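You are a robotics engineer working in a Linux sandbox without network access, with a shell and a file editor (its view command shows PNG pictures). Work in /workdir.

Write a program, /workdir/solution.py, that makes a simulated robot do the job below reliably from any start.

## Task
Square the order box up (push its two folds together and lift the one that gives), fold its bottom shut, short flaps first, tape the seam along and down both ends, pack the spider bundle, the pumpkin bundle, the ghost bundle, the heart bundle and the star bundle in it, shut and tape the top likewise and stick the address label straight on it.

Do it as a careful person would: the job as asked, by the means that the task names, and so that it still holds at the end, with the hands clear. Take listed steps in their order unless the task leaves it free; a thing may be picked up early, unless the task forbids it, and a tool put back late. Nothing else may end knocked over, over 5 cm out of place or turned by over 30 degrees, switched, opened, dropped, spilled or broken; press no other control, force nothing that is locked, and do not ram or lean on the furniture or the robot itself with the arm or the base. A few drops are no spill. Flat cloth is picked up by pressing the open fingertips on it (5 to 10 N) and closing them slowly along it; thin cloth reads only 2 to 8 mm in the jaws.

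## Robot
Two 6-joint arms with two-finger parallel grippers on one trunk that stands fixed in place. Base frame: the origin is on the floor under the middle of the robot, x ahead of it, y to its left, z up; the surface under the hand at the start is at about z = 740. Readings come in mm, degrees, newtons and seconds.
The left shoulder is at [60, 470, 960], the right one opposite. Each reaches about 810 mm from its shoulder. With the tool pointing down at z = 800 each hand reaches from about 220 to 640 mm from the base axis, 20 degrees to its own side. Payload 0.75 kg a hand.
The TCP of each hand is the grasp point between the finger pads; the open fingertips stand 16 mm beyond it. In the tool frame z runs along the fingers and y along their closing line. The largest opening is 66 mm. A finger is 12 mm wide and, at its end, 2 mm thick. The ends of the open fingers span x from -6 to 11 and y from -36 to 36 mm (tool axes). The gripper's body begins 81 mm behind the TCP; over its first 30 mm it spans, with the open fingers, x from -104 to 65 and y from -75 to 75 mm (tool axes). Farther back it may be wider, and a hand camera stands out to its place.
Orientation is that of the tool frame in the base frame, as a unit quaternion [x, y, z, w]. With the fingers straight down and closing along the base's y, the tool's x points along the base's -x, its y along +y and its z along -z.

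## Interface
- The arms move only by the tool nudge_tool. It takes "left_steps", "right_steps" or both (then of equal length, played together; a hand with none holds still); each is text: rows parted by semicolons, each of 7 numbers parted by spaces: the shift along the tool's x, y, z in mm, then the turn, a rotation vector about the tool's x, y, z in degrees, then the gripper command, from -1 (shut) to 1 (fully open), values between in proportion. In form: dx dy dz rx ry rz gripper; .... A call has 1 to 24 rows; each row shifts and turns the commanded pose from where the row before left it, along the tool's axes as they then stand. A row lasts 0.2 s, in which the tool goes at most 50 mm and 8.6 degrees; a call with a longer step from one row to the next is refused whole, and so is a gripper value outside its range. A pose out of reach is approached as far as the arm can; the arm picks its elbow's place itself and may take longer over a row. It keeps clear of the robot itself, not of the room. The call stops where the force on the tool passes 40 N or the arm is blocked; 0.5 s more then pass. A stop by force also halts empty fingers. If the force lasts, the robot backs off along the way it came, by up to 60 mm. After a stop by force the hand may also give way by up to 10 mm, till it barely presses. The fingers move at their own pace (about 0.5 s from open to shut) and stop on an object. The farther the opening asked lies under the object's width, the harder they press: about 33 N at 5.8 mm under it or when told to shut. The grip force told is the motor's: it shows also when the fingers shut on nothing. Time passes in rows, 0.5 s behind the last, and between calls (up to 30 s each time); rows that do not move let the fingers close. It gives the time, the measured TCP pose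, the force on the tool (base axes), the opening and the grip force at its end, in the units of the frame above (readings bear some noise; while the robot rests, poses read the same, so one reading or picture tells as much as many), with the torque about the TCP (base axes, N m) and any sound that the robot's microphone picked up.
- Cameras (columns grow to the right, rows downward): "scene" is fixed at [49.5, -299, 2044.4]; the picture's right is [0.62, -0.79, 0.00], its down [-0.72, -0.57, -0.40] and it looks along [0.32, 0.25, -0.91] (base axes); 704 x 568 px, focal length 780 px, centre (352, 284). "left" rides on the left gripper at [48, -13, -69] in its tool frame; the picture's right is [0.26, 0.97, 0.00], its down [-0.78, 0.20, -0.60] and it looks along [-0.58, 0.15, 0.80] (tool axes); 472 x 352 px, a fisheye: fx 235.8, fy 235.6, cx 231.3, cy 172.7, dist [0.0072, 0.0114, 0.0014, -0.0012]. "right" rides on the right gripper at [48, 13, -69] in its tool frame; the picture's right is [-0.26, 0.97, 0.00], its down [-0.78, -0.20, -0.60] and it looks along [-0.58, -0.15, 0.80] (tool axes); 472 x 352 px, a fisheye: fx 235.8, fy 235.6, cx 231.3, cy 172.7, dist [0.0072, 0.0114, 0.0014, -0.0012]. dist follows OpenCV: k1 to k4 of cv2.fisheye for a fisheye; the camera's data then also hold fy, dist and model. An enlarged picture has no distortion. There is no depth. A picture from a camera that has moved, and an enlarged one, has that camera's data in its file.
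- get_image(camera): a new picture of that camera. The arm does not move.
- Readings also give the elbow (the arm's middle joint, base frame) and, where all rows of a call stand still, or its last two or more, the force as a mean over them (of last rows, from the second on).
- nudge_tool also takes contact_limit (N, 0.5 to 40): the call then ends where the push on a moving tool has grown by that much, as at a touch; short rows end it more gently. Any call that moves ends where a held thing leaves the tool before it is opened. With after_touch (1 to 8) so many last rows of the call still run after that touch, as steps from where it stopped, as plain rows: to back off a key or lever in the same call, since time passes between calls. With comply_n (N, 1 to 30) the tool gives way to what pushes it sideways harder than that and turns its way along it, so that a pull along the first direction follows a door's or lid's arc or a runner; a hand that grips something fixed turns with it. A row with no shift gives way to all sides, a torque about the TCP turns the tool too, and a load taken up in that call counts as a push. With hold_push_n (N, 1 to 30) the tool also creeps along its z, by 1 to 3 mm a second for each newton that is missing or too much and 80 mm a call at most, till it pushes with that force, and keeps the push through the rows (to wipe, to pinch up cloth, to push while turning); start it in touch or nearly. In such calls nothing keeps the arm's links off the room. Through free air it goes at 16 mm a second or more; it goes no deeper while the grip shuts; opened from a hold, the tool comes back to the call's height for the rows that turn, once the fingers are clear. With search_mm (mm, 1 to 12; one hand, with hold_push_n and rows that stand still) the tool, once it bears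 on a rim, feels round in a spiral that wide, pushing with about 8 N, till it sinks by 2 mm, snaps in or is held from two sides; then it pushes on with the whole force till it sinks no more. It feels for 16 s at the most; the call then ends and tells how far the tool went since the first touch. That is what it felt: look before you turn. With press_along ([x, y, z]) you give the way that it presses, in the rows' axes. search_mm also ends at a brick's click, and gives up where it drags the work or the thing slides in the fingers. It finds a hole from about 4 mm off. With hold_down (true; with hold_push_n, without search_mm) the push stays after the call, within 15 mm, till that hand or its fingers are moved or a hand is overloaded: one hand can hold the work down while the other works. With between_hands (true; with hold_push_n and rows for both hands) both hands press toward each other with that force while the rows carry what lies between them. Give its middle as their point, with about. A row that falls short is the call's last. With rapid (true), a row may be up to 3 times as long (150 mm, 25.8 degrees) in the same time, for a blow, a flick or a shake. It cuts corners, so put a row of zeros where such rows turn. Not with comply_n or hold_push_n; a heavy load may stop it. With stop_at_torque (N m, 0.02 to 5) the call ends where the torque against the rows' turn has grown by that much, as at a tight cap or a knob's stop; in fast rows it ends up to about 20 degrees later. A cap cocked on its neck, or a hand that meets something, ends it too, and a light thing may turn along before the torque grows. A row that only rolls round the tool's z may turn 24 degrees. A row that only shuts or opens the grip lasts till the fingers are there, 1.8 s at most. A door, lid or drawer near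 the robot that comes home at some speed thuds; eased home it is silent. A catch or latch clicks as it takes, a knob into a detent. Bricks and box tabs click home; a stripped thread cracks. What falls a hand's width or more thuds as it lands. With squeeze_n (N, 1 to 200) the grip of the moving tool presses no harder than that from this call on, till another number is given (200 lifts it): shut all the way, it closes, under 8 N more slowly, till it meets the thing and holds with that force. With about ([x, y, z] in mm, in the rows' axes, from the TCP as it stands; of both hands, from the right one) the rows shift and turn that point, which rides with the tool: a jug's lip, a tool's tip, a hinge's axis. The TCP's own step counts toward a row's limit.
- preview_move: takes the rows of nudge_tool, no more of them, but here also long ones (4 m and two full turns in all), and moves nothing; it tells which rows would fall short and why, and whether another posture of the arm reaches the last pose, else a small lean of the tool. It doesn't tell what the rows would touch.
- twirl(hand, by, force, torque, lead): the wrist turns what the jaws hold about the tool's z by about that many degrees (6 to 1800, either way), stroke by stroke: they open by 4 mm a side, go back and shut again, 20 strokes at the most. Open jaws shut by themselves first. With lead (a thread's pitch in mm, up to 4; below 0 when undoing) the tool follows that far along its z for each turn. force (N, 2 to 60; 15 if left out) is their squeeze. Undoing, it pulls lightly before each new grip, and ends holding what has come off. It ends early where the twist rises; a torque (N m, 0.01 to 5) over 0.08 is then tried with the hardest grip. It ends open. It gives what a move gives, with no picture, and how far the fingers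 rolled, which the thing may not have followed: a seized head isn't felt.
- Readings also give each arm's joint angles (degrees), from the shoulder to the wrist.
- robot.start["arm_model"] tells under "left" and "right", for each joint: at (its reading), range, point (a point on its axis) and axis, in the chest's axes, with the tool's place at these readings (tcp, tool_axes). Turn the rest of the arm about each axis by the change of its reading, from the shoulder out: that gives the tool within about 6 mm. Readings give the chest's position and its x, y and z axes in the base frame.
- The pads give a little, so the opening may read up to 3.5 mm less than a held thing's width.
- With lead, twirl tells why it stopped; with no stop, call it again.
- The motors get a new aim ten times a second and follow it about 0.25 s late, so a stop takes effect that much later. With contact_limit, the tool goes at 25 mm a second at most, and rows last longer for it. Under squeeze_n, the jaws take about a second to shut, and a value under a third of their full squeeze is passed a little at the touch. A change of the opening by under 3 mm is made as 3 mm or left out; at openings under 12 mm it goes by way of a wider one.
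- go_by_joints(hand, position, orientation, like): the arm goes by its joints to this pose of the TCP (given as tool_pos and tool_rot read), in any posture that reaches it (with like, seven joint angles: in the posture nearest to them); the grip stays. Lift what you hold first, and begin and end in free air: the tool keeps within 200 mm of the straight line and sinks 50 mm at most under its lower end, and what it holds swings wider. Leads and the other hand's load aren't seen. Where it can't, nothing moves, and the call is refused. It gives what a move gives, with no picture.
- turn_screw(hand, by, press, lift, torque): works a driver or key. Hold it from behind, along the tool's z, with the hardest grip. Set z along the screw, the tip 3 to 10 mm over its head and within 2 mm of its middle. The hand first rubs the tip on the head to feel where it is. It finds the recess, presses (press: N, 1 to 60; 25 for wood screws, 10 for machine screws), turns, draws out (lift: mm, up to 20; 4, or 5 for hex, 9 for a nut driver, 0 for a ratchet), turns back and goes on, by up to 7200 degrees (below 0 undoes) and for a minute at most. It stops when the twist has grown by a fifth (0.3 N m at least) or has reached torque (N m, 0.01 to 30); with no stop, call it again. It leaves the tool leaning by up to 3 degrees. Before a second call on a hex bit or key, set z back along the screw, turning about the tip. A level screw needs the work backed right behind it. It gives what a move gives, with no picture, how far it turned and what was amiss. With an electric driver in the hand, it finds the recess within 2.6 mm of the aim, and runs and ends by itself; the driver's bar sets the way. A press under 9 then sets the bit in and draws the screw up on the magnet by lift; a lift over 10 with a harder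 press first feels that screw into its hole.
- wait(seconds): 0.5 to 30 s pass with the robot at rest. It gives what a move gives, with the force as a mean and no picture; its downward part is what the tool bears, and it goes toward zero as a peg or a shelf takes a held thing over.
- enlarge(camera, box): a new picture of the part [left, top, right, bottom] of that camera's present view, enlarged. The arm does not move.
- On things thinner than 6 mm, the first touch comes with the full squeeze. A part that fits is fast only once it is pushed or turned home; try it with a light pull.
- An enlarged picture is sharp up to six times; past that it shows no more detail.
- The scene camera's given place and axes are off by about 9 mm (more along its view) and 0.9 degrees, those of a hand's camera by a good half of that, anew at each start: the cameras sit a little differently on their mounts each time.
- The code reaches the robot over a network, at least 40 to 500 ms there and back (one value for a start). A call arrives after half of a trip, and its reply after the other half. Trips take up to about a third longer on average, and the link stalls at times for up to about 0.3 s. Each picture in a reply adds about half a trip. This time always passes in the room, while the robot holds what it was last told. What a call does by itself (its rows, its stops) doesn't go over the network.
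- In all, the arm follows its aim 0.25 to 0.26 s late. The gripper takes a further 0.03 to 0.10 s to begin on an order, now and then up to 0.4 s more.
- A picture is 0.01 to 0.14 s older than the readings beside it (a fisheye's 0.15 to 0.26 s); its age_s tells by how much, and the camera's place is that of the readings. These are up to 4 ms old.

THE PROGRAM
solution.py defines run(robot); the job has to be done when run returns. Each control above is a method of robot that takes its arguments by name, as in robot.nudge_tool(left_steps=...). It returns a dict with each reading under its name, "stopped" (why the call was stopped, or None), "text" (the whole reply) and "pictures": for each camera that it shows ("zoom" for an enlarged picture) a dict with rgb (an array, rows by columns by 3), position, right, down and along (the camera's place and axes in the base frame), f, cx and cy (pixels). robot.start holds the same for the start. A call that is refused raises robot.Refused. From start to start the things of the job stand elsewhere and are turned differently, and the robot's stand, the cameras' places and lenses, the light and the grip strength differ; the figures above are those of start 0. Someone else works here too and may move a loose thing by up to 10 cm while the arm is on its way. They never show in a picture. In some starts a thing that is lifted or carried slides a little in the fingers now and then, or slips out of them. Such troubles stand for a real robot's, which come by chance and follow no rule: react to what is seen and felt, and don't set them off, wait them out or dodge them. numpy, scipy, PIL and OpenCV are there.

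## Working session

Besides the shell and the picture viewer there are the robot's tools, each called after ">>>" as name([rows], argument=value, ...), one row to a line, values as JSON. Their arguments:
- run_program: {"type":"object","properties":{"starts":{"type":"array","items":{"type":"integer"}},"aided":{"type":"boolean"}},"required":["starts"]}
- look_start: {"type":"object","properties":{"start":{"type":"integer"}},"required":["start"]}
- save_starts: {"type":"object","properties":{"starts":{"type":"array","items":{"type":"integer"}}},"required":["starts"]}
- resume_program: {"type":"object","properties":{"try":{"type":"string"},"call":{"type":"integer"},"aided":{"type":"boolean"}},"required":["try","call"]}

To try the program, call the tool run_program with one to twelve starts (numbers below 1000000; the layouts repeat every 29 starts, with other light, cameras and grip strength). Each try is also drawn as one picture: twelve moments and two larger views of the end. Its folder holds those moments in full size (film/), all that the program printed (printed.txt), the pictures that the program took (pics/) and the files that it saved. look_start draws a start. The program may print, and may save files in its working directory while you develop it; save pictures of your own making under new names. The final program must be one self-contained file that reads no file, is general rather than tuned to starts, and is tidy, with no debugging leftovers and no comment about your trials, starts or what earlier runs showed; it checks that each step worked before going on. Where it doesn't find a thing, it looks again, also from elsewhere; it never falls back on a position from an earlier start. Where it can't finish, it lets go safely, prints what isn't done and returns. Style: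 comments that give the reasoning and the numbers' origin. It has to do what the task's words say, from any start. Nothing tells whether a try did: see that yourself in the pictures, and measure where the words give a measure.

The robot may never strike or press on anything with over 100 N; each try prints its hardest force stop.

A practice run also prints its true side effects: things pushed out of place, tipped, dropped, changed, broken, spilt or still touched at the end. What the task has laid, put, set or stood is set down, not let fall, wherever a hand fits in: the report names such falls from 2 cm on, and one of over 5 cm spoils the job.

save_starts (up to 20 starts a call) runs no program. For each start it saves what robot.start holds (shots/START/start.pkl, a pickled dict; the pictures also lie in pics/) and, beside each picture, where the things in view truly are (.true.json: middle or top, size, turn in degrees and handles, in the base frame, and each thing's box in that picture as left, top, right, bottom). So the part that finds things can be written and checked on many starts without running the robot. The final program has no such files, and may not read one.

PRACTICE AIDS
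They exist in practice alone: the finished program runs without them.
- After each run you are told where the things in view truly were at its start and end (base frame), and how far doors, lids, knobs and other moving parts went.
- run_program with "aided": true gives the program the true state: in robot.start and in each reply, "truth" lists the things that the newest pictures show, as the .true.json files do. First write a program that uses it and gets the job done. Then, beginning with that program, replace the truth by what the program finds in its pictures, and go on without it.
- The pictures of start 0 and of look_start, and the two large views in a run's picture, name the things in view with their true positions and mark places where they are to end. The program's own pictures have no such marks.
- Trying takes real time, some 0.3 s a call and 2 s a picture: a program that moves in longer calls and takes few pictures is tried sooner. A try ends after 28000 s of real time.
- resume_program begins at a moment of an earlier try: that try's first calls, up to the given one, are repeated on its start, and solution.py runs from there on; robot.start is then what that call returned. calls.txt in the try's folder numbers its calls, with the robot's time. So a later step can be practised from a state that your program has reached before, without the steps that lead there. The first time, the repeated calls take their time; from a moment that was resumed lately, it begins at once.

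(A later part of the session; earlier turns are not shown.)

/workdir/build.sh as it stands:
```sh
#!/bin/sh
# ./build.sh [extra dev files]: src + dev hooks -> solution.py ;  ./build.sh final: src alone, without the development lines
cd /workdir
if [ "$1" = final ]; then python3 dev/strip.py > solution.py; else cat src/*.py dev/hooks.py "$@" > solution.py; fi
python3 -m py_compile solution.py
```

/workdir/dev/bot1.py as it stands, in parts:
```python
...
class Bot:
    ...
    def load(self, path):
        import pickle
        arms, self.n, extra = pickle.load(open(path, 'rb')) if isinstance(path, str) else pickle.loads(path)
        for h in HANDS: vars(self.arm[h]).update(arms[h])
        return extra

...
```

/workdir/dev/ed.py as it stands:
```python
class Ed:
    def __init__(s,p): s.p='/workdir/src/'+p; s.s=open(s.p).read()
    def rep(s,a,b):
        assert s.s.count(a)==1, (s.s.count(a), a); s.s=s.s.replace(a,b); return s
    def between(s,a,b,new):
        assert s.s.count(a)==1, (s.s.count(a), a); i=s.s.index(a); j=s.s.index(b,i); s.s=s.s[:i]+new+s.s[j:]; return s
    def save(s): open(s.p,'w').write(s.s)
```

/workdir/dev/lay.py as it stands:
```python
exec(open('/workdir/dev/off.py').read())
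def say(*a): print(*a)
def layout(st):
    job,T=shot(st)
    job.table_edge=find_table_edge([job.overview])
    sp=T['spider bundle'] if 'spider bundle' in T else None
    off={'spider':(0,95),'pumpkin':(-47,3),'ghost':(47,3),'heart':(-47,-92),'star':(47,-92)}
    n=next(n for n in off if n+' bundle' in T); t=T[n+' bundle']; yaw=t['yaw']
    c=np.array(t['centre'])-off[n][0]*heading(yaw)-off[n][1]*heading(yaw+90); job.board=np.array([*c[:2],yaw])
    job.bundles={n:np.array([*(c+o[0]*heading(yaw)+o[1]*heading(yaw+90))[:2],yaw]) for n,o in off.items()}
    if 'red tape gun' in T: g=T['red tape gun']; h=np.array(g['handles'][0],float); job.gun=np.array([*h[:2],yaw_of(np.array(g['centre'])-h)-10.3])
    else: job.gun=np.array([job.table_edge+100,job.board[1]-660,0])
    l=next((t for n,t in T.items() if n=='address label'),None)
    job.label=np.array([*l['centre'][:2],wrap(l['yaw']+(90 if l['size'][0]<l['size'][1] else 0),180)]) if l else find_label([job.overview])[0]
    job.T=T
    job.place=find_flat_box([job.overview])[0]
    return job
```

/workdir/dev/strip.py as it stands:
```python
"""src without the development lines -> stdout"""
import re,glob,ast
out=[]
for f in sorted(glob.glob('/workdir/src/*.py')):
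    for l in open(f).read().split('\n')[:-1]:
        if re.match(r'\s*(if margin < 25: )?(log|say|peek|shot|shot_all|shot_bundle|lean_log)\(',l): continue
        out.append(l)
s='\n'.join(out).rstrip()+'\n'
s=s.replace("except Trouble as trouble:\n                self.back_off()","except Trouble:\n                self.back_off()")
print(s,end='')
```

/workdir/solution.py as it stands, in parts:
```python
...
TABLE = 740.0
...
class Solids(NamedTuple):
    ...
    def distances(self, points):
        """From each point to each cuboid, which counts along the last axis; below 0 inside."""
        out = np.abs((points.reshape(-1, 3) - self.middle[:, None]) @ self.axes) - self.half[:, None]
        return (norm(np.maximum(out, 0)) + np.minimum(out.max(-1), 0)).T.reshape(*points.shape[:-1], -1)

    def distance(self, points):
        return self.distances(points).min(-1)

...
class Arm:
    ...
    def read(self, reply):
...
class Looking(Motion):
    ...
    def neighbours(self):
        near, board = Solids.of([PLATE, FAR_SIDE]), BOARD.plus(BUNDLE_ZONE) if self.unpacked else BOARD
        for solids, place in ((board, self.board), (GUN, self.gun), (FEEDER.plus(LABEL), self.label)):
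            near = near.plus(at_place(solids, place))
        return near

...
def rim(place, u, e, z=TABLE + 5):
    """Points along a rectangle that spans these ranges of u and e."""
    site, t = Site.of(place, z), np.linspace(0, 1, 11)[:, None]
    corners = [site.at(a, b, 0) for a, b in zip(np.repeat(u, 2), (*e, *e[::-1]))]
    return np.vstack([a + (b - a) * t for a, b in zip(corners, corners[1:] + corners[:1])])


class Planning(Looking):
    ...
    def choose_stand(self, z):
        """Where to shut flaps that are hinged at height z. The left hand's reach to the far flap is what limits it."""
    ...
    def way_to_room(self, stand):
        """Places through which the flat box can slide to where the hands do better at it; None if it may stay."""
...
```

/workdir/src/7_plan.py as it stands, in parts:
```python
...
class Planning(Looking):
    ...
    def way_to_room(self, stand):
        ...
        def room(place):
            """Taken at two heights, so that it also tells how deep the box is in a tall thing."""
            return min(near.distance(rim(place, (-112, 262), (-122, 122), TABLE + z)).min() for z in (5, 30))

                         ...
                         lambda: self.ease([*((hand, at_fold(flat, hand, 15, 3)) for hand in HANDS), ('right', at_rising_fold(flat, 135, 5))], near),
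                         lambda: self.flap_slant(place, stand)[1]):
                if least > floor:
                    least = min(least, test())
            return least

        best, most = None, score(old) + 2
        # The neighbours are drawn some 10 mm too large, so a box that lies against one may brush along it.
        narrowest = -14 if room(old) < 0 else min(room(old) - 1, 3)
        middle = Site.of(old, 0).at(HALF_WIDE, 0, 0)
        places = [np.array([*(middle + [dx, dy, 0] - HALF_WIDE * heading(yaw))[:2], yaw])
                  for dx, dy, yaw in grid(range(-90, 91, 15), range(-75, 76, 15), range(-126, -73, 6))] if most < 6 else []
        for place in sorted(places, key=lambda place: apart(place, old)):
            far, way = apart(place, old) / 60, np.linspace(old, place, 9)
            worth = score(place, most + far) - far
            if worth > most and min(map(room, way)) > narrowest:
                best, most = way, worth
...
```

```bash
cd /workdir; cat > dev/u2.py <<'EOF'
exec(open('/workdir/dev/lay.py').read())
job=layout(9)
G=json.load(open('/workdir/dev/guns.json'))
if '9' in G: job.gun=np.array(G['9'],float)
print(job.place, job.label, job.gun, job.board, job.table_edge)
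job.stand=job.choose_stand(TABLE+163.5)
print('stand',job.stand)
near=job.neighbours()
for z in (5,30):
    r=lambda place: near.distance(rim(place, (-112, 262), (-122, 122),TABLE+z)).min()
    print(z,'room', r(job.place), near.distances(rim(job.place, (-112, 262), (-122, 122),TABLE+z)).min(0))
    for new in ([430,-174,-90],[388,-176,-90]):
        print([round(float(r(p)),1) for p in np.linspace(job.place,new,9)])
t=time.time(); print(job.way_to_room(job.stand), time.time()-t)
EOF
python3 dev/u2.py; grep -n "def way_to_room" -A32 runs/079_start38/solution.py
```

```text
[ 550. -153. -159.] [ 632. -390.    0.] [ 363. -572.   -3.] [ 346.3  152.  -179. ] 247.5
place choose_stand [ 360. -150.  -56.] room 16 ease 15
stand [ 360. -150.  -56.]
5 room -22.04936370549717 [ 89.7 -22.   71.7  88.9 199.4 192.  194.  177.3 177.3 261.8 182.2  64.3 107.6]
[-22.0, -18.5, -18.4, -20.6, -4.0, 16.4, 38.1, 54.2, 54.0]
[-22.0, -14.6, -14.8, -4.9, 16.6, 26.0, 39.0, 52.5, 64.7]
30 room -22.04936370549717 [ 89.7 -22.   73.7  88.9 199.2 192.  194.  177.3 177.3 261.8 182.2  64.3  93.4]
[-22.0, -18.5, -18.4, -20.6, -4.0, 16.4, 40.3, 56.4, 53.8]
[-22.0, -14.6, -14.8, -4.9, 17.0, 31.1, 42.6, 52.5, 64.7]
room [ 550. -153. -159.] -85.45655687088765 None
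None 7.5284812450408936
1692:    def way_to_room(self, stand):
1693-        """Places through which the flat box can slide to where the hands do better at it; None if it may stay."""
1694-        near, old = self.neighbours(), self.place
1695-
1696-        def room(place):
1697-            return near.distance(rim(place, (-112, 262), (-122, 122))).min()
1698-
1699-        def score(place, floor=-math.inf):
1700-            """The slower tests are left out once it is below the floor."""
1701-            flat, least = Site.of(place, TABLE), 10
1702-            # The left wall leans out over the neighbours while it is bent past square.
1703-            for test in (lambda: (flat.at(HALF_WIDE, 0, 0)[0] - self.table_edge - 100) / 2, lambda: room(place) - 4,
1704-                         lambda: near.distance(rim(place, (-185, -184), (-122, 122), TABLE + 45)).min() - 4,
1705-                         lambda: self.ease([*((hand, at_fold(flat, hand, 15, 3)) for hand in HANDS), ('right', at_rising_fold(flat, 135, 5))], near),
1706-                         lambda: self.flap_slant(place, stand)[1]):
1707-                if least > floor:
1708-                    least = min(least, test())
1709-            return least
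1710-
1711-        best, most = None, score(old) + 2
1712-        middle = Site.of(old, 0).at(HALF_WIDE, 0, 0)
1713-        places = [np.array([*(middle + [dx, dy, 0] - HALF_WIDE * heading(yaw))[:2], yaw])
1714-                  for dx, dy, yaw in grid(range(-90, 91, 15), range(-75, 76, 15), range(-126, -73, 6))] if most < 6 else []
1715-        for place in sorted(places, key=lambda place: apart(place, old)):
1716-            far, way = apart(place, old) / 60, np.linspace(old, place, 9)
1717-            worth = score(place, most + far) - far
1718-            if worth > most and min(map(room, way)) > min(room(old) - 1, 3):
1719-                best, most = way, worth
1720-        say('room', old, score(old), None if best is None else (best[-1], score(best[-1])))
1721-        return best
1722-
1723-    def dragging(self, hand, way):
1724-        """Where that hand best presses to slide the flat box along a way, as (u, e, lean): near its end of the box
```

```bash
cd /workdir; python3 - <<'EOF'
exec(open('/workdir/dev/ed.py').read())
Ed('7_plan.py').rep("narrowest = -14 if room(old) < 0 else min(room(old) - 1, 3)","narrowest = min(room(old) - 1, -14 if room(old) < 0 else 3)").save()
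EOF
python3 dev/u2.py | tail -3; python3 dev/u1.py | head -8
(python3 dev/mock.py 9 12 13 14 15 16 17 18 19 20 > v/mock_a.txt 2>&1 &) ; (python3 dev/mock.py 21 22 23 24 25 26 27 28 > v/mock_b.txt 2>&1 &) ; ls runs | grep 087
```

```text
 [ 452.5 -173.2 -107.2]
 [ 436.2 -176.5  -98.6]
 [ 420.  -179.9  -90. ]] 1.5091404914855957
[469.7 -54.9 -69.8] [ 646. -332.    0.] [ 330. -434.   -6.] [429. 201. -87.] 238.5
place choose_stand [ 350. -110.  -35.] room 21 ease 18
room -3.6668161993558215
room [469.7 -54.9 -69.8] -7.6668161993558215 (array([443.4, -65.7, -96. ]), np.float64(-3.0))
[[469.7 -54.9 -69.8]
 [466.5 -56.3 -73.1]
 [463.2 -57.6 -76.4]
 [459.9 -59.  -79.7]
087_start203
087_start204
087_start205
087_start206
087_start207
087_start208
087_start209
087_start210
087_start211
087_start212
087_start213
087_start214
```

View /workdir/runs/087_start208/film.png

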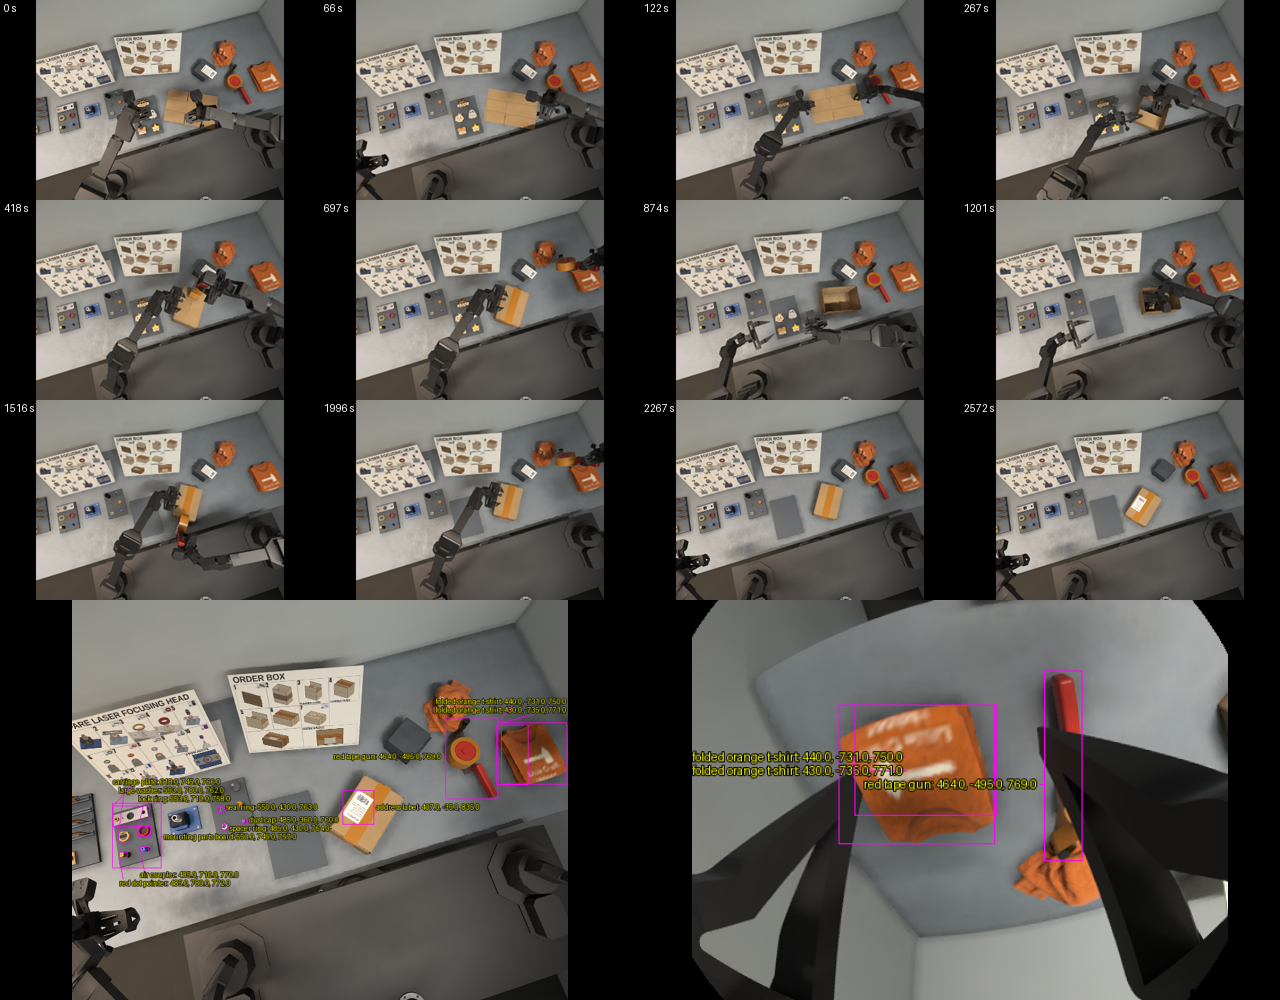

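View /workdir/runs/087_start206/film.png

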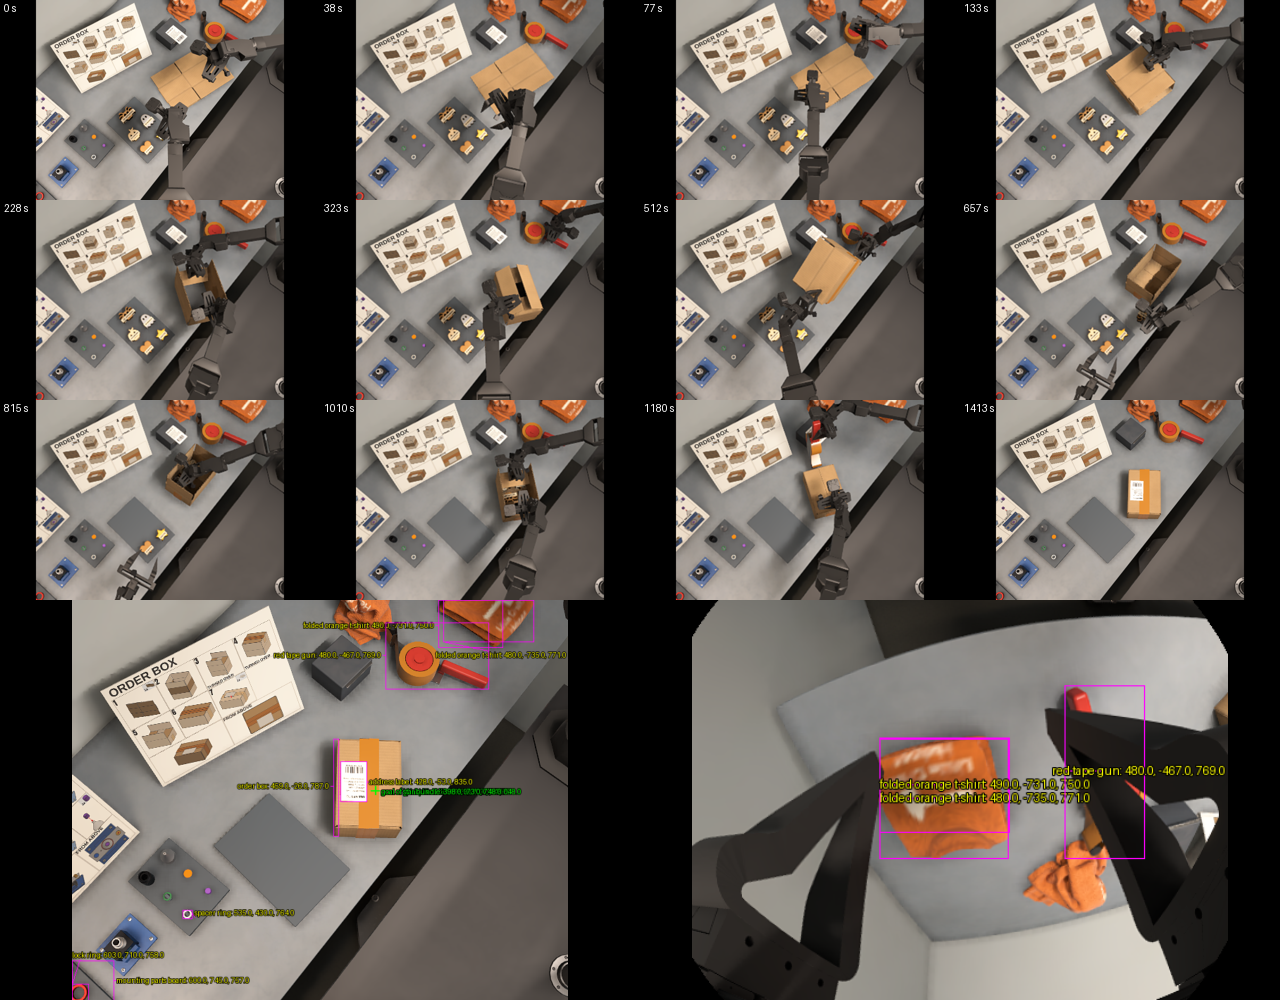

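```bash
cd /workdir; python3 - <<'EOF'
import cv2, numpy as np
ims=[]
for s in (203,204,205,206,207,208,209,210,211,213,214):
    im=cv2.imread(f'runs/087_start{s}/film.png')
    a=im[400:600,996:1244]
    a=cv2.resize(a,None,fx=2,fy=2,interpolation=cv2.INTER_CUBIC)
    cv2.putText(a,str(s),(5,20),0,0.7,(0,255,255),2)
    ims.append(a)
ims.append(ims[0]*0)
cv2.imwrite('v/a.png',np.vstack([np.hstack(ims[i:i+4]) for i in range(0,12,4)]))
EOF
ls runs/087_start208; sleep 120; cat v/mock_a.txt v/mock_b.txt
```

```text
calls.txt
film.png
printed.txt
solution.py
9  rows 3755 26s 1/make_room/l/near=-7 4/lead_roller/arms=-10 6/carry_open_box/l/lean=6 11/carry_open_box/l/lean=6 12/lead_roller/arms=-10 13/lay_label/arms=-31
12  rows 3540 15s 4/lead_roller/arms=-8 12/lead_roller/arms=-9 13/lay_label/arms=-32
13  rows 3553 20s 4/lead_roller/arms=-14 6/take_bundle/l/near=-29 6/hand_over/l/near=-16 12/lead_roller/arms=-13 13/lay_label/arms=-16
14  rows 3547 12s 4/lead_roller/arms=-9 6/take_bundle/l/near=-20 6/hand_over/l/near=-14 12/lead_roller/arms=-8 13/lay_label/arms=-32
15  rows 3489 21s 4/lead_roller/arms=-12 12/tape_along/arms=-1 12/lead_roller/arms=-13 13/lay_label/arms=-24
16  rows 3440 23s 4/lead_roller/arms=-8 9/take_bundle/l/near=-36 9/hand_over/l/near=-24 10/take_bundle/l/near=-25 10/hand_over/l/near=-14 12/lead_roller/arms=-9 13/lay_label/arms=-32
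21  rows 3498 24s 1/bend_walls/r/lean=3 4/lead_roller/arms=-11 12/lead_roller/arms=-10 13/lay_label/arms=-15
22  rows 3464 24s 4/lead_roller/arms=-25 12/lead_roller/arms=-25 13/lay_label/r/near=-18 13/lay_label/arms=-21
23  rows 3480 20s 1/set_stop/l/lean=3 1/open_folds/l/lean=3 4/lead_roller/arms=-15 12/lead_roller/arms=-16 13/lay_label/arms=-20
24  rows 3652 24s 4/lead_roller/arms=-1 6/carry_open_box/l/lean=3 11/carry_open_box/l/lean=3 12/lead_roller/arms=-2 13/take_label/r/lean=3 13/lay_label/arms=-29
25  rows 3531 23s 4/lead_roller/arms=-5 12/lead_roller/r/near=-9 12/lead_roller/arms=-7 13/lay_label/arms=-33
```

View /workdir/v/a.png

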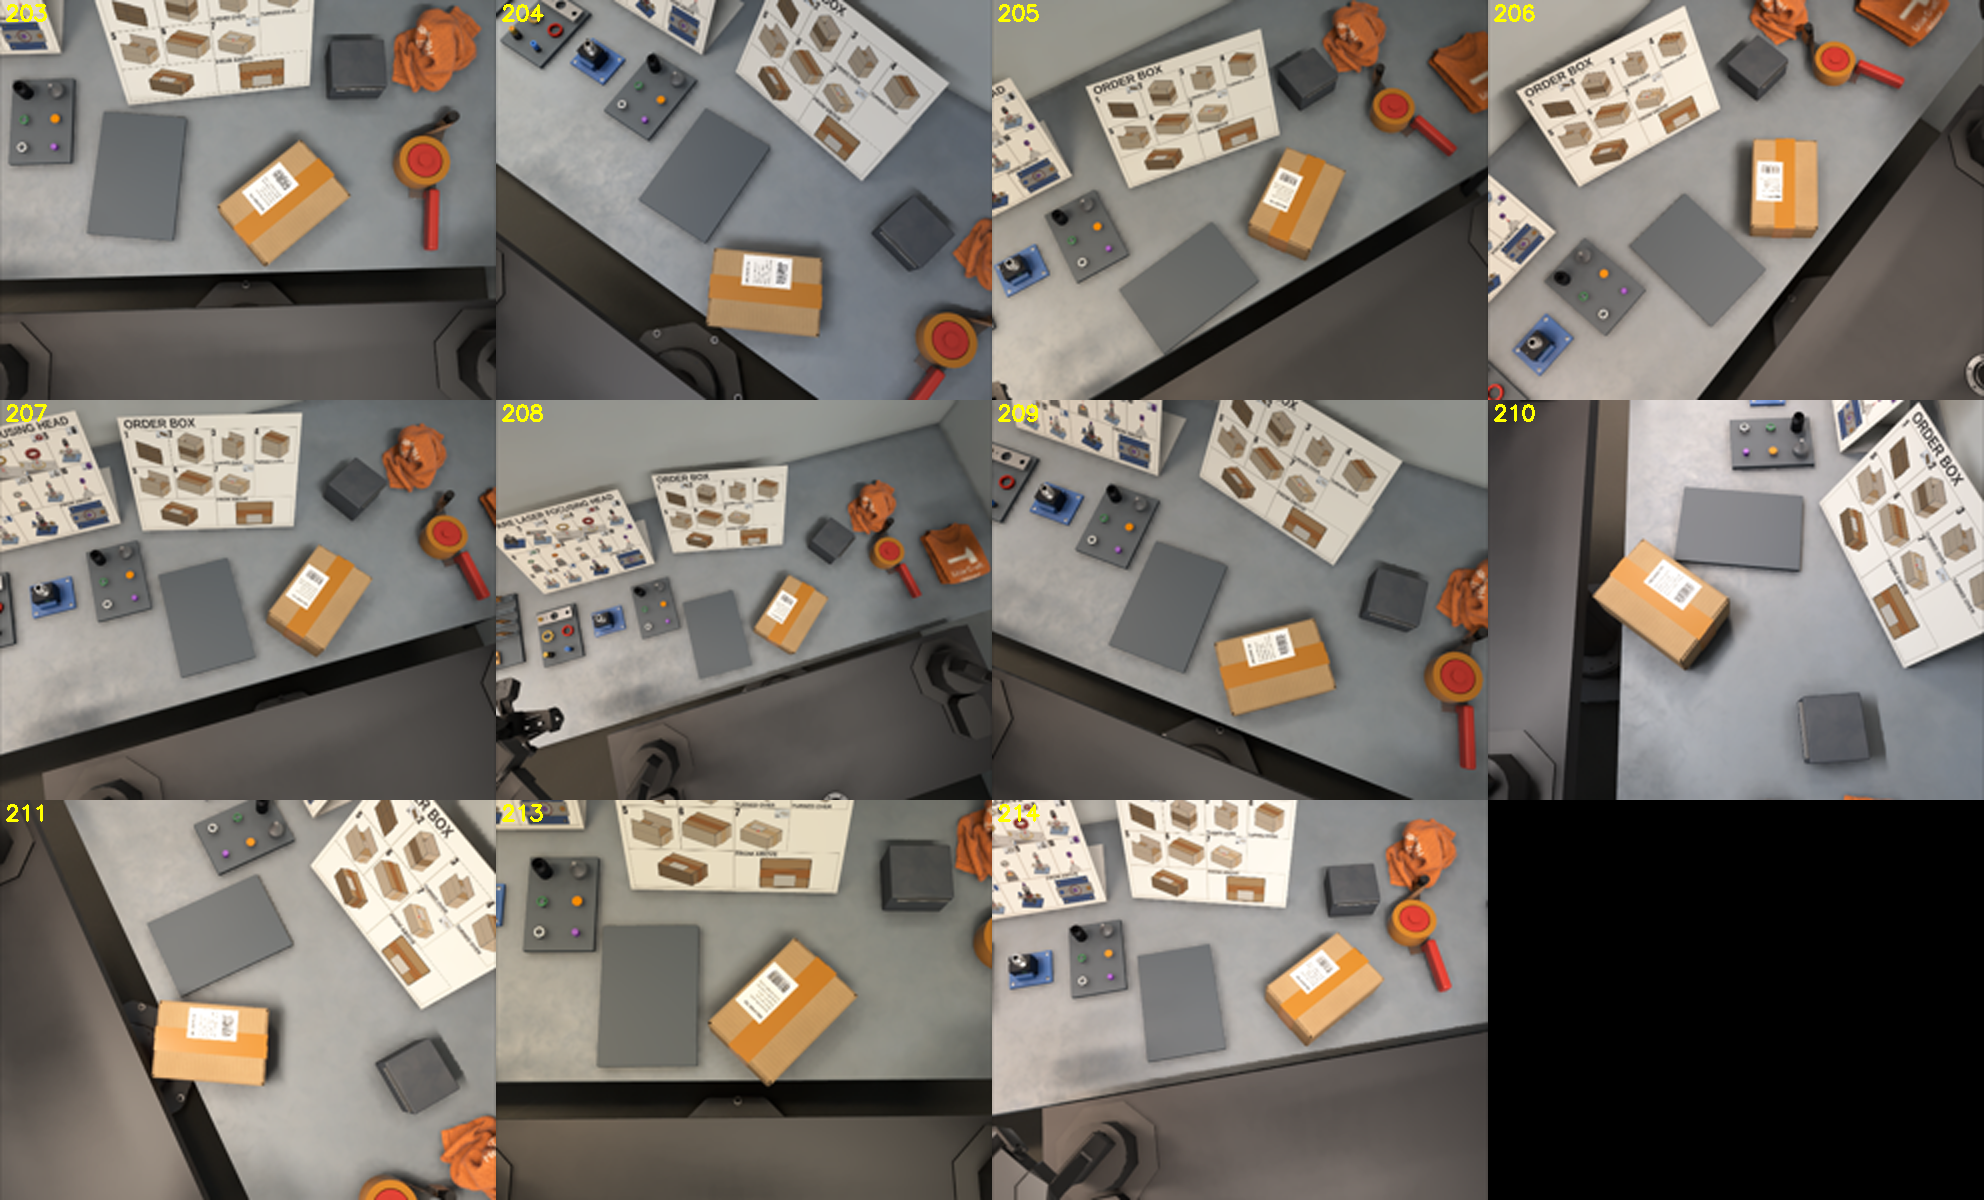

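```bash
cd /workdir; while pgrep -f dev/mock.py >/dev/null; do sleep 3; done; tail -n +7 v/mock_a.txt; tail -n +6 v/mock_b.txt; ./build.sh final; md5sum solution.py; diff solution.py solution_087.py; cp solution.py solution_088.py; rm -rf src_088; cp -r src src_088; python3 -c "import ast;ast.parse(open('solution.py').read())"; df -h /workdir | tail -1
```

```text
17  rows 3570 25s 4/lead_roller/arms=-9 6/carry_open_box/l/lean=3 11/carry_open_box/l/lean=3 12/lead_roller/arms=-8 13/lay_label/arms=-32
18  rows 3554 23s 4/lead_roller/arms=-15 12/lead_roller/arms=-16 13/lay_label/arms=-25
19  rows 3567 21s 4/lead_roller/arms=-10 12/lead_roller/arms=-10 13/lay_label/arms=-30
20  rows 3711 26s 4/tape_along/arms=-2 4/lead_roller/arms=-11 6/carry_open_box/l/lean=5 11/carry_open_box/l/lean=5 12/hold_flaps/l/lean=3 12/tape_along/l/lean=5 12/tape_along/arms=-1 12/lead_roller/arms=-12 13/lay_label/arms=-37
26  rows 3626 25s 6/carry_open_box/l/lean=4 11/carry_open_box/l/lean=4 12/lead_roller/arms=0 13/lay_label/arms=-34
27  rows 3555 19s 4/lead_roller/arms=-6 12/lead_roller/arms=-5 13/lay_label/arms=-31
28  rows 3511 20s 13/lay_label/arms=-23
a3799a7473e8e2b1492f1de0eafc257c  solution.py
1728c1728
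<         narrowest = min(room(old) - 1, -14 if room(old) < 0 else 3)
---
>         narrowest = -14 if room(old) < 0 else min(room(old) - 1, 3)
/dev/vda        252G   11G   72G  13% /
```

>>> run_program(starts=[215,216,217,218,219,220,221,222,223,224,225,241])

```text
start 215: the program ran to its end; ended at 1478 s after 724 calls; force stops 0; side effects: none; picture: runs/088_start215/film.png
truly, at the start (base frame, mm): spider bundle middle [350.0, 157.0, 769.0], turned 104.0 degrees; order box inside top [440.0, -109.0, 818.0], turned -96.0 degrees; pumpkin bundle middle [450.0, 133.0, 769.0], turned 104.0 degrees; ghost bundle middle [428.0, 224.0, 769.0], turned 104.0 degrees; heart bundle middle [543.0, 155.0, 769.0], turned 104.0 degrees; star bundle middle [520.0, 246.0, 769.0], turned 104.0 degrees; address label middle [610.0, -295.0, 815.0], turned -96.0 degrees; order box left bottom flap middle [404.0, -70.0, 748.0], turned to 0.0 degrees (shut 90.0, open 0.0); order box front bottom flap middle [396.0, -105.0, 742.0], turned to 0.0 degrees (shut 90.0, open 0.0); order box left wall middle [483.0, -78.0, 748.0], turned to 2.0 degrees (shut 90.0, open 0.0); order box back bottom flap middle [381.0, -254.0, 751.0], turned to 0.0 degrees (shut 90.0, open 0.0); order box back wall middle [465.0, -262.0, 751.0], turned to 178.0 degrees (shut 90.0, open 0.0); order box left top flap middle [563.0, -86.0, 748.0], turned to 0.0 degrees (shut 90.0, open 0.0); order picking board middle [442.0, 179.0, 747.0], turned 104.0 degrees; order box front top flap middle [563.0, -121.0, 742.0], turned to 0.0 degrees (shut 90.0, open 0.0); order box back top flap middle [548.0, -270.0, 751.0], turned to 0.0 degrees (shut 90.0, open 0.0)
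truly, at the end (base frame, mm): order box middle [404.0, -51.0, 787.0], turned -41.0 degrees; order box inside top [354.0, -110.0, 748.0], turned -41.0 degrees; address label middle [377.0, -80.0, 835.0], turned 49.0 degrees; folded orange t-shirt middle [480.0, -735.0, 771.0], turned -89.0 degrees; folded orange t-shirt middle [490.0, -731.0, 750.0], turned -91.0 degrees; red tape gun middle [484.0, -452.0, 769.0], turned 8.0 degrees; spacer ring middle [535.0, 430.0, 764.0], turned -90.0 degrees; mounting parts board middle [600.0, 745.0, 757.0], turned -90.0 degrees
truly, parts that move: order box left bottom flap turns from 90 (shut) to 0 (open) degrees: 0 at the start, -38.1 to 140.6 on the way, 89.7 at the end; order box front bottom flap turns from 90 (shut) to 0 (open) degrees: 0 at the start, -1.4 to 90.4 on the way, 90 at the end; order box left wall turns from 90 (shut) to 0 (open) degrees: 2 at the start, 2 to 135 on the way, 89.4 at the end; order box back bottom flap turns from 90 (shut) to 0 (open) degrees: 0 at the start, -6.1 to 90.4 on the way, 90 at the end; order box back wall turns from 90 (shut) to 0 (open) degrees: 178 at the start, 45 to 178 on the way, 90.6 at the end; order box left top flap turns from 90 (shut) to 0 (open) degrees: 0 at the start, -23.7 to 131.6 on the way, 90 at the end; order box front top flap turns from 90 (shut) to 0 (open) degrees: 0 at the start, -0.1 to 90.4 on the way, 90.3 at the end; order box back top flap turns from 90 (shut) to 0 (open) degrees: 0 at the start, -1 to 90.4 on the way, 89.7 at the end
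Trying again, because stopped in row 5 (right hand): the held thing left the tool; the commanded pose is now the measured one.
The box is packed, taped and labelled.

start 216: the program ran to its end; ended at 1052 s after 458 calls; force stops 0; side effects: none; picture: runs/088_start216/film.png
truly, at the start (base frame, mm): order box middle [496.0, -1.0, 742.0], turned -89.0 degrees; spider bundle middle [607.0, 237.0, 769.0], turned -91.0 degrees; order box inside top [457.0, -2.0, 818.0], turned -89.0 degrees; pumpkin bundle middle [516.0, 285.0, 769.0], turned -91.0 degrees; ghost bundle middle [514.0, 191.0, 769.0], turned -91.0 degrees; heart bundle middle [421.0, 287.0, 769.0], turned -91.0 degrees; star bundle middle [419.0, 193.0, 769.0], turned -91.0 degrees; address label middle [655.0, -239.0, 815.0], turned -103.0 degrees; order box front bottom flap middle [413.0, -2.0, 742.0], turned to 0.0 degrees (shut 90.0, open 0.0); order box left bottom flap middle [416.0, 33.0, 748.0], turned to 0.0 degrees (shut 90.0, open 0.0); order picking board middle [512.0, 238.0, 747.0], turned -91.0 degrees; order box back bottom flap middle [414.0, -152.0, 751.0], turned to 0.0 degrees (shut 90.0, open 0.0); order box left wall middle [496.0, 34.0, 748.0], turned to 2.0 degrees (shut 90.0, open 0.0); order box back wall middle [498.0, -151.0, 751.0], turned to 178.0 degrees (shut 90.0, open 0.0); dust cap middle [585.0, 410.0, 760.0], turned -90.0 degrees; order box left top flap middle [576.0, 35.0, 748.0], turned to 0.0 degrees (shut 90.0, open 0.0)
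truly, at the end (base frame, mm): order box middle [496.0, -168.0, 787.0], turned -90.0 degrees; spider bundle middle [450.0, -165.0, 759.0], turned 4.0 degrees; order box inside top [420.0, -169.0, 748.0], turned -90.0 degrees; pumpkin bundle middle [336.0, 135.0, 763.0], turned 170.0 degrees; ghost bundle middle [514.0, 191.0, 769.0], turned -91.0 degrees; heart bundle middle [421.0, 287.0, 769.0], turned -91.0 degrees; star bundle middle [419.0, 193.0, 769.0], turned -91.0 degrees; address label middle [655.0, -239.0, 815.0], turned -103.0 degrees; folded orange t-shirt middle [530.0, -685.0, 771.0], turned -89.0 degrees; folded orange t-shirt middle [540.0, -681.0, 750.0], turned -91.0 degrees; air coupler middle [585.0, 760.0, 770.0], turned -90.0 degrees; red tape gun middle [482.0, -436.0, 769.0], turned -2.0 degrees; red dot pointer middle [585.0, 830.0, 772.0], turned -90.0 degrees; order box right top flap middle [420.0, -284.0, 867.0], turned to -0.0 degrees (shut 90.0, open 0.0); spacer ring middle [585.0, 480.0, 764.0], turned -90.0 degrees
truly, parts that move: order box front bottom flap turns from 90 (shut) to 0 (open) degrees: 0 at the start, 0 to 90.4 on the way, 90 at the end; order box left bottom flap turns from 90 (shut) to 0 (open) degrees: 0 at the start, -38.5 to 141.2 on the way, 89.9 at the end; order box back bottom flap turns from 90 (shut) to 0 (open) degrees: 0 at the start, -6.3 to 90.4 on the way, 90.1 at the end; order box left wall turns from 90 (shut) to 0 (open) degrees: 2 at the start, 2 to 135 on the way, 87.4 at the end; order box back wall turns from 90 (shut) to 0 (open) degrees: 178 at the start, 45 to 178 on the way, 92.6 at the end; order box left top flap turns from 90 (shut) to 0 (open) degrees: 0 at the start, 0 to 0 on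 the way, 0 at the end; order box front top flap turns from 90 (shut) to 0 (open) degrees: 0 at the start, -0.2 to 2.8 on the way, 0.2 at the end; order box back top flap turns from 90 (shut) to 0 (open) degrees: 0 at the start, -0.5 to 1.6 on the way, 0.4 at the end
Trying again, because stopped in row 12 (left hand): the held thing left the tool; the commanded pose is now the measured one.
Trying again, because the next bundle is not to be found.
Trying again, because the next bundle is not to be found.
Trying again, because the next bundle is not to be found.
Stopped, because the next bundle is not to be found. Not done: pack the pumpkin bundle, pack the ghost bundle, pack the heart bundle, pack the star bundle, fold the top shut, tape the top, stick the label on.

start 217: the program ran to its end; ended at 503 s after 216 calls; force stops 0; side effects: none; picture: runs/088_start217/film.png
truly, at the start (base frame, mm): spider bundle middle [592.0, 190.0, 769.0], turned -89.0 degrees; order box inside top [443.0, -61.0, 818.0], turned -95.0 degrees; pumpkin bundle middle [499.0, 235.0, 769.0], turned -89.0 degrees; ghost bundle middle [501.0, 141.0, 769.0], turned -89.0 degrees; heart bundle middle [404.0, 233.0, 769.0], turned -89.0 degrees; star bundle middle [406.0, 139.0, 769.0], turned -89.0 degrees; address label middle [665.0, -283.0, 815.0], turned -90.0 degrees; order box back bottom flap middle [387.0, -207.0, 751.0], turned to 0.0 degrees (shut 90.0, open 0.0); order box back wall middle [470.0, -214.0, 751.0], turned to 178.0 degrees (shut 90.0, open 0.0); order box front bottom flap middle [399.0, -57.0, 742.0], turned to 0.0 degrees (shut 90.0, open 0.0); order box left bottom flap middle [406.0, -23.0, 748.0], turned to 0.0 degrees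 (shut 90.0, open 0.0); order box left wall middle [486.0, -29.0, 748.0], turned to 2.0 degrees (shut 90.0, open 0.0); order box back top flap middle [554.0, -221.0, 751.0], turned to 0.0 degrees (shut 90.0, open 0.0); order box front top flap middle [566.0, -71.0, 742.0], turned to 0.0 degrees (shut 90.0, open 0.0); order box left top flap middle [566.0, -36.0, 748.0], turned to 0.0 degrees (shut 90.0, open 0.0); order picking board middle [497.0, 188.0, 747.0], turned -89.0 degrees
truly, at the end (base frame, mm): order box middle [321.0, -151.0, 861.0], turned -43.0 degrees; spider bundle middle [592.0, 190.0, 769.0], turned -89.0 degrees; order box inside top [373.0, -94.0, 901.0], turned -43.0 degrees; pumpkin bundle middle [499.0, 235.0, 769.0], turned -89.0 degrees; ghost bundle middle [499.0, 145.0, 769.0], turned -89.0 degrees; heart bundle middle [404.0, 233.0, 769.0], turned -89.0 degrees; star bundle middle [406.0, 139.0, 769.0], turned -89.0 degrees; address label middle [665.0, -283.0, 815.0], turned -90.0 degrees; folded orange t-shirt middle [530.0, -735.0, 771.0], turned -89.0 degrees; folded orange t-shirt middle [540.0, -731.0, 750.0], turned -91.0 degrees; air coupler middle [585.0, 710.0, 770.0], turned -90.0 degrees; red dot pointer middle [585.0, 780.0, 772.0], turned -90.0 degrees; red tape gun middle [515.0, -445.0, 769.0], turned -5.0 degrees
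truly, parts that move: order box back bottom flap turns from 90 (shut) to 0 (open) degrees: 0 at the start, -6.2 to 6.7 on the way, 0.5 at the end; order box back wall turns from 90 (shut) to 0 (open) degrees: 178 at the start, 45 to 178 on the way, 92.6 at the end; order box front bottom flap turns from 90 (shut) to 0 (open) degrees: 0 at the start, 0 to 0.3 on the way, 0.3 at the end; order box left bottom flap turns from 90 (shut) to 0 (open) degrees: 0 at the start, -37.7 to 141 on the way, 85.2 at the end; order box left wall turns from 90 (shut) to 0 (open) degrees: 2 at the start, 2 to 135 on the way, 87.4 at the end; order box back top flap turns from 90 (shut) to 0 (open) degrees: 0 at the start, 0 to 1.8 on the way, 1.8 at the end; order box front top flap turns from 90 (shut) to 0 (open) degrees: 0 at the start, -0.1 to 0.1 on the way, -0.1 at the end; order box left top flap turns from 90 (shut) to 0 (open) degrees: 0 at the start, 0 to 0 on the way, 0 at the end
Trying again, because the box does not look as it should.
Trying again, because the box does not look as it should.
Trying again, because the box does not look as it should.
Trying again, because the box does not look as it should.
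Stopped, because the box does not look as it should. Not done: fold the bottom shut, tape the bottom, turn the box over, pack the spider bundle, pack the pumpkin bundle, pack the ghost bundle, pack the heart bundle, pack the star bundle, fold the top shut, tape the top, stick the label on.

start 218: the program ran to its end; ended at 1995 s after 900 calls; force stops 0; side effects: none; picture: runs/088_start218/film.png
truly, at the start (base frame, mm): order box middle [490.0, -19.0, 742.0], turned -110.0 degrees; spider bundle middle [545.0, 248.0, 769.0], turned -94.0 degrees; order box inside top [453.0, -6.0, 818.0], turned -110.0 degrees; pumpkin bundle middle [457.0, 301.0, 769.0], turned -94.0 degrees; ghost bundle middle [451.0, 208.0, 769.0], turned -94.0 degrees; heart bundle middle [362.0, 308.0, 769.0], turned -94.0 degrees; star bundle middle [356.0, 214.0, 769.0], turned -94.0 degrees; address label middle [639.0, -268.0, 815.0], turned -87.0 degrees; order picking board middle [451.0, 255.0, 747.0], turned -94.0 degrees; dust cap middle [535.0, 410.0, 760.0], turned -90.0 degrees; spacer ring middle [535.0, 480.0, 764.0], turned -90.0 degrees; focus lens middle [600.0, 410.0, 763.0], turned -90.0 degrees; lens parts board middle [600.0, 445.0, 751.0], turned -90.0 degrees; seal ring middle [600.0, 480.0, 763.0], turned -90.0 degrees; order box back bottom flap middle [360.0, -132.0, 751.0], turned to 0.0 degrees (shut 90.0, open 0.0); air nozzle middle [665.0, 410.0, 775.0], turned -90.0 degrees
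truly, at the end (base frame, mm): order box middle [451.0, -22.0, 787.0], turned -53.0 degrees; order box inside top [391.0, -68.0, 748.0], turned -53.0 degrees; address label middle [423.0, -48.0, 835.0], turned 38.0 degrees; folded orange t-shirt middle [480.0, -684.0, 771.0], turned -89.0 degrees; folded orange t-shirt middle [490.0, -680.0, 750.0], turned -91.0 degrees; red tape gun middle [495.0, -465.0, 769.0], turned -11.0 degrees; spacer ring middle [535.0, 480.0, 764.0], turned -90.0 degrees; dust cap middle [535.0, 410.0, 760.0], turned -90.0 degrees
truly, parts that move: order box back bottom flap turns from 90 (shut) to 0 (open) degrees: 0 at the start, -6.2 to 90.4 on the way, 90 at the end; order box front bottom flap turns from 90 (shut) to 0 (open) degrees: 0 at the start, -2.2 to 90.4 on the way, 90 at the end; order box back wall turns from 90 (shut) to 0 (open) degrees: 178 at the start, 45 to 178 on the way, 90.9 at the end; order box left bottom flap turns from 90 (shut) to 0 (open) degrees: 0 at the start, -37.7 to 140.8 on the way, 89.7 at the end; order box left wall turns from 90 (shut) to 0 (open) degrees: 2 at the start, 2 to 135 on the way, 89.1 at the end; order box left top flap turns from 90 (shut) to 0 (open) degrees: 0 at the start, -24.4 to 131.6 on the way, 90 at the end; order box front top flap turns from 90 (shut) to 0 (open) degrees: 0 at the start, -0.1 to 90.3 on the way, 90.3 at the end; order box back top flap turns from 90 (shut) to 0 (open) degrees: 0 at the start, -1.9 to 90.3 on the way, 89.6 at the end
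The tape is missing at 3 of 41 spots.
The tape is missing at 3 of 41 spots.
Trying again, because stopped in row 10 (left hand): the held thing left the tool; the commanded pose is now the measured one.
The box is packed, taped and labelled.

start 219: the program ran to its end; ended at 1324 s after 659 calls; force stops 0; side effects: none; picture: runs/088_start219/film.png
truly, at the start (base frame, mm): order box middle [445.0, -82.0, 742.0], turned -82.0 degrees; spider bundle middle [439.0, 152.0, 769.0], turned 103.0 degrees; order box inside top [406.0, -88.0, 818.0], turned -82.0 degrees; pumpkin bundle middle [539.0, 126.0, 769.0], turned 103.0 degrees; ghost bundle middle [518.0, 218.0, 769.0], turned 103.0 degrees; heart bundle middle [632.0, 148.0, 769.0], turned 103.0 degrees; star bundle middle [611.0, 239.0, 769.0], turned 103.0 degrees; address label middle [628.0, -279.0, 815.0], turned -91.0 degrees; order box back bottom flap middle [383.0, -242.0, 751.0], turned to 0.0 degrees (shut 90.0, open 0.0); order box front bottom flap middle [362.0, -94.0, 742.0], turned to 0.0 degrees (shut 90.0, open 0.0); order box back wall middle [466.0, -231.0, 751.0], turned to 178.0 degrees (shut 90.0, open 0.0); order box left bottom flap middle [361.0, -59.0, 748.0], turned to 0.0 degrees (shut 90.0, open 0.0); order box left wall middle [440.0, -47.0, 748.0], turned to 2.0 degrees (shut 90.0, open 0.0); order box back top flap middle [549.0, -219.0, 751.0], turned to 0.0 degrees (shut 90.0, open 0.0); order box front top flap middle [528.0, -70.0, 742.0], turned to 0.0 degrees (shut 90.0, open 0.0); order box left top flap middle [519.0, -36.0, 748.0], turned to 0.0 degrees (shut 90.0, open 0.0)
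truly, at the end (base frame, mm): order box middle [436.0, -38.0, 787.0], turned -50.0 degrees; order box inside top [377.0, -87.0, 748.0], turned -50.0 degrees; address label middle [409.0, -63.0, 835.0], turned 40.0 degrees; folded orange t-shirt middle [480.0, -735.0, 771.0], turned -89.0 degrees; folded orange t-shirt middle [490.0, -731.0, 750.0], turned -91.0 degrees; red tape gun middle [458.0, -517.0, 769.0], turned -17.0 degrees; spacer ring middle [535.0, 430.0, 764.0], turned -90.0 degrees
truly, parts that move: order box back bottom flap turns from 90 (shut) to 0 (open) degrees: 0 at the start, -6.2 to 90.4 on the way, 90 at the end; order box front bottom flap turns from 90 (shut) to 0 (open) degrees: 0 at the start, -1 to 90.4 on the way, 90 at the end; order box back wall turns from 90 (shut) to 0 (open) degrees: 178 at the start, 45 to 178 on the way, 90.7 at the end; order box left bottom flap turns from 90 (shut) to 0 (open) degrees: 0 at the start, -40 to 140.3 on the way, 89.7 at the end; order box left wall turns from 90 (shut) to 0 (open) degrees: 2 at the start, 2 to 135 on the way, 89.3 at the end; order box back top flap turns from 90 (shut) to 0 (open) degrees: 0 at the start, -0.5 to 90.3 on the way, 89.7 at the end; order box front top flap turns from 90 (shut) to 0 (open) degrees: 0 at the start, -0.1 to 90.3 on the way, 90.3 at the end; order box left top flap turns from 90 (shut) to 0 (open) degrees: 0 at the start, -24.2 to 131.6 on the way, 90 at the end
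The box is packed, taped and labelled.

start 220: the program ran to its end; ended at 1421 s after 551 calls; force stops 0; side effects: none; picture: runs/088_start220/film.png
truly, at the start (base frame, mm): order box middle [444.0, -106.0, 742.0], turned -88.0 degrees; spider bundle middle [357.0, 115.0, 769.0], turned 171.0 degrees; order box inside top [404.0, -108.0, 818.0], turned -88.0 degrees; pumpkin bundle middle [418.0, 198.0, 769.0], turned 171.0 degrees; ghost bundle middle [325.0, 214.0, 769.0], turned 171.0 degrees; heart bundle middle [433.0, 292.0, 769.0], turned 171.0 degrees; star bundle middle [340.0, 307.0, 769.0], turned 171.0 degrees; address label middle [628.0, -270.0, 815.0], turned -93.0 degrees; order picking board middle [372.0, 209.0, 747.0], turned 171.0 degrees; order box left bottom flap middle [362.0, -74.0, 748.0], turned to 0.0 degrees (shut 90.0, open 0.0); order box front bottom flap middle [360.0, -109.0, 742.0], turned to 0.0 degrees (shut 90.0, open 0.0); order box left wall middle [442.0, -71.0, 748.0], turned to 2.0 degrees (shut 90.0, open 0.0); order box back bottom flap middle [366.0, -259.0, 751.0], turned to 0.0 degrees (shut 90.0, open 0.0); order box left top flap middle [522.0, -68.0, 748.0], turned to 0.0 degrees (shut 90.0, open 0.0); order box front top flap middle [527.0, -103.0, 742.0], turned to 0.0 degrees (shut 90.0, open 0.0); dust cap middle [535.0, 360.0, 760.0], turned -90.0 degrees
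truly, at the end (base frame, mm): order box middle [472.0, -191.0, 787.0], turned -91.0 degrees; spider bundle middle [423.0, -191.0, 759.0], turned -1.0 degrees; order box inside top [395.0, -190.0, 748.0], turned -91.0 degrees; pumpkin bundle middle [431.0, -258.0, 762.0], turned 91.0 degrees; ghost bundle middle [436.0, -121.0, 762.0], turned 85.0 degrees; heart bundle middle [361.0, -258.0, 762.0], turned -1.0 degrees; star bundle middle [291.0, 189.0, 776.0], turned 61.0 degrees; address label middle [628.0, -270.0, 815.0], turned -93.0 degrees; folded orange t-shirt middle [480.0, -735.0, 771.0], turned -89.0 degrees; folded orange t-shirt middle [490.0, -731.0, 750.0], turned -91.0 degrees; red tape gun middle [452.0, -458.0, 769.0], turned 10.0 degrees; order box right top flap middle [394.0, -304.0, 867.0], turned to 0.0 degrees (shut 90.0, open 0.0); lock ring middle [603.0, 710.0, 758.0], turned -90.0 degrees; spacer ring middle [535.0, 430.0, 764.0], turned -90.0 degrees; mounting parts board middle [600.0, 745.0, 757.0], turned -90.0 degrees; order box right wall middle [394.0, -304.0, 787.0], turned to 87.9 degrees (shut 90.0, open 0.0)
truly, parts that move: order box left bottom flap turns from 90 (shut) to 0 (open) degrees: 0 at the start, -40.2 to 139 on the way, 89.7 at the end; order box front bottom flap turns from 90 (shut) to 0 (open) degrees: 0 at the start, 0 to 90.5 on the way, 90 at the end; order box left wall turns from 90 (shut) to 0 (open) degrees: 2 at the start, 2 to 135 on the way, 87.9 at the end; order box back bottom flap turns from 90 (shut) to 0 (open) degrees: 0 at the start, -6.3 to 90.5 on the way, 90 at the end; order box left top flap turns from 90 (shut) to 0 (open) degrees: 0 at the start, 0 to 0 on the way, -0 at the end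; order box front top flap turns from 90 (shut) to 0 (open) degrees: 0 at the start, 0 to 2.5 on the way, 0.7 at the end; order box back wall turns from 90 (shut) to 0 (open) degrees: 178 at the start, 45 to 178 on the way, 92.1 at the end; order box back top flap turns from 90 (shut) to 0 (open) degrees: 0 at the start, -0.4 to 8.4 on the way, -0.4 at the end
Trying again, because stopped in row 5 (left hand): the held thing left the tool; the commanded pose is now the measured one.
Trying again, because the next bundle is not to be found.
Trying again, because the next bundle is not to be found.
Trying again, because the next bundle is not to be found.
Stopped, because the next bundle is not to be found. Not done: pack the star bundle, fold the top shut, tape the top, stick the label on.

start 221: the program ran to its end; ended at 1370 s after 656 calls; force stops 0; side effects: none; picture: runs/088_start221/film.png
truly, at the start (base frame, mm): order box middle [440.0, -94.0, 742.0], turned -109.0 degrees; spider bundle middle [502.0, 210.0, 769.0], turned -90.0 degrees; order box inside top [402.0, -81.0, 818.0], turned -109.0 degrees; pumpkin bundle middle [411.0, 258.0, 769.0], turned -90.0 degrees; ghost bundle middle [410.0, 164.0, 769.0], turned -90.0 degrees; heart bundle middle [316.0, 258.0, 769.0], turned -90.0 degrees; star bundle middle [315.0, 164.0, 769.0], turned -90.0 degrees; address label middle [590.0, -318.0, 815.0], turned -88.0 degrees; order picking board middle [408.0, 211.0, 747.0], turned -90.0 degrees; dust cap middle [485.0, 360.0, 760.0], turned -90.0 degrees; order box front bottom flap middle [361.0, -67.0, 742.0], turned to 0.0 degrees (shut 90.0, open 0.0); order box left bottom flap middle [376.0, -35.0, 748.0], turned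 to 0.0 degrees (shut 90.0, open 0.0); focus lens middle [550.0, 360.0, 763.0], turned -90.0 degrees; spacer ring middle [485.0, 430.0, 764.0], turned -90.0 degrees; order box back bottom flap middle [312.0, -209.0, 751.0], turned to 0.0 degrees (shut 90.0, open 0.0); lens parts board middle [550.0, 395.0, 751.0], turned -90.0 degrees
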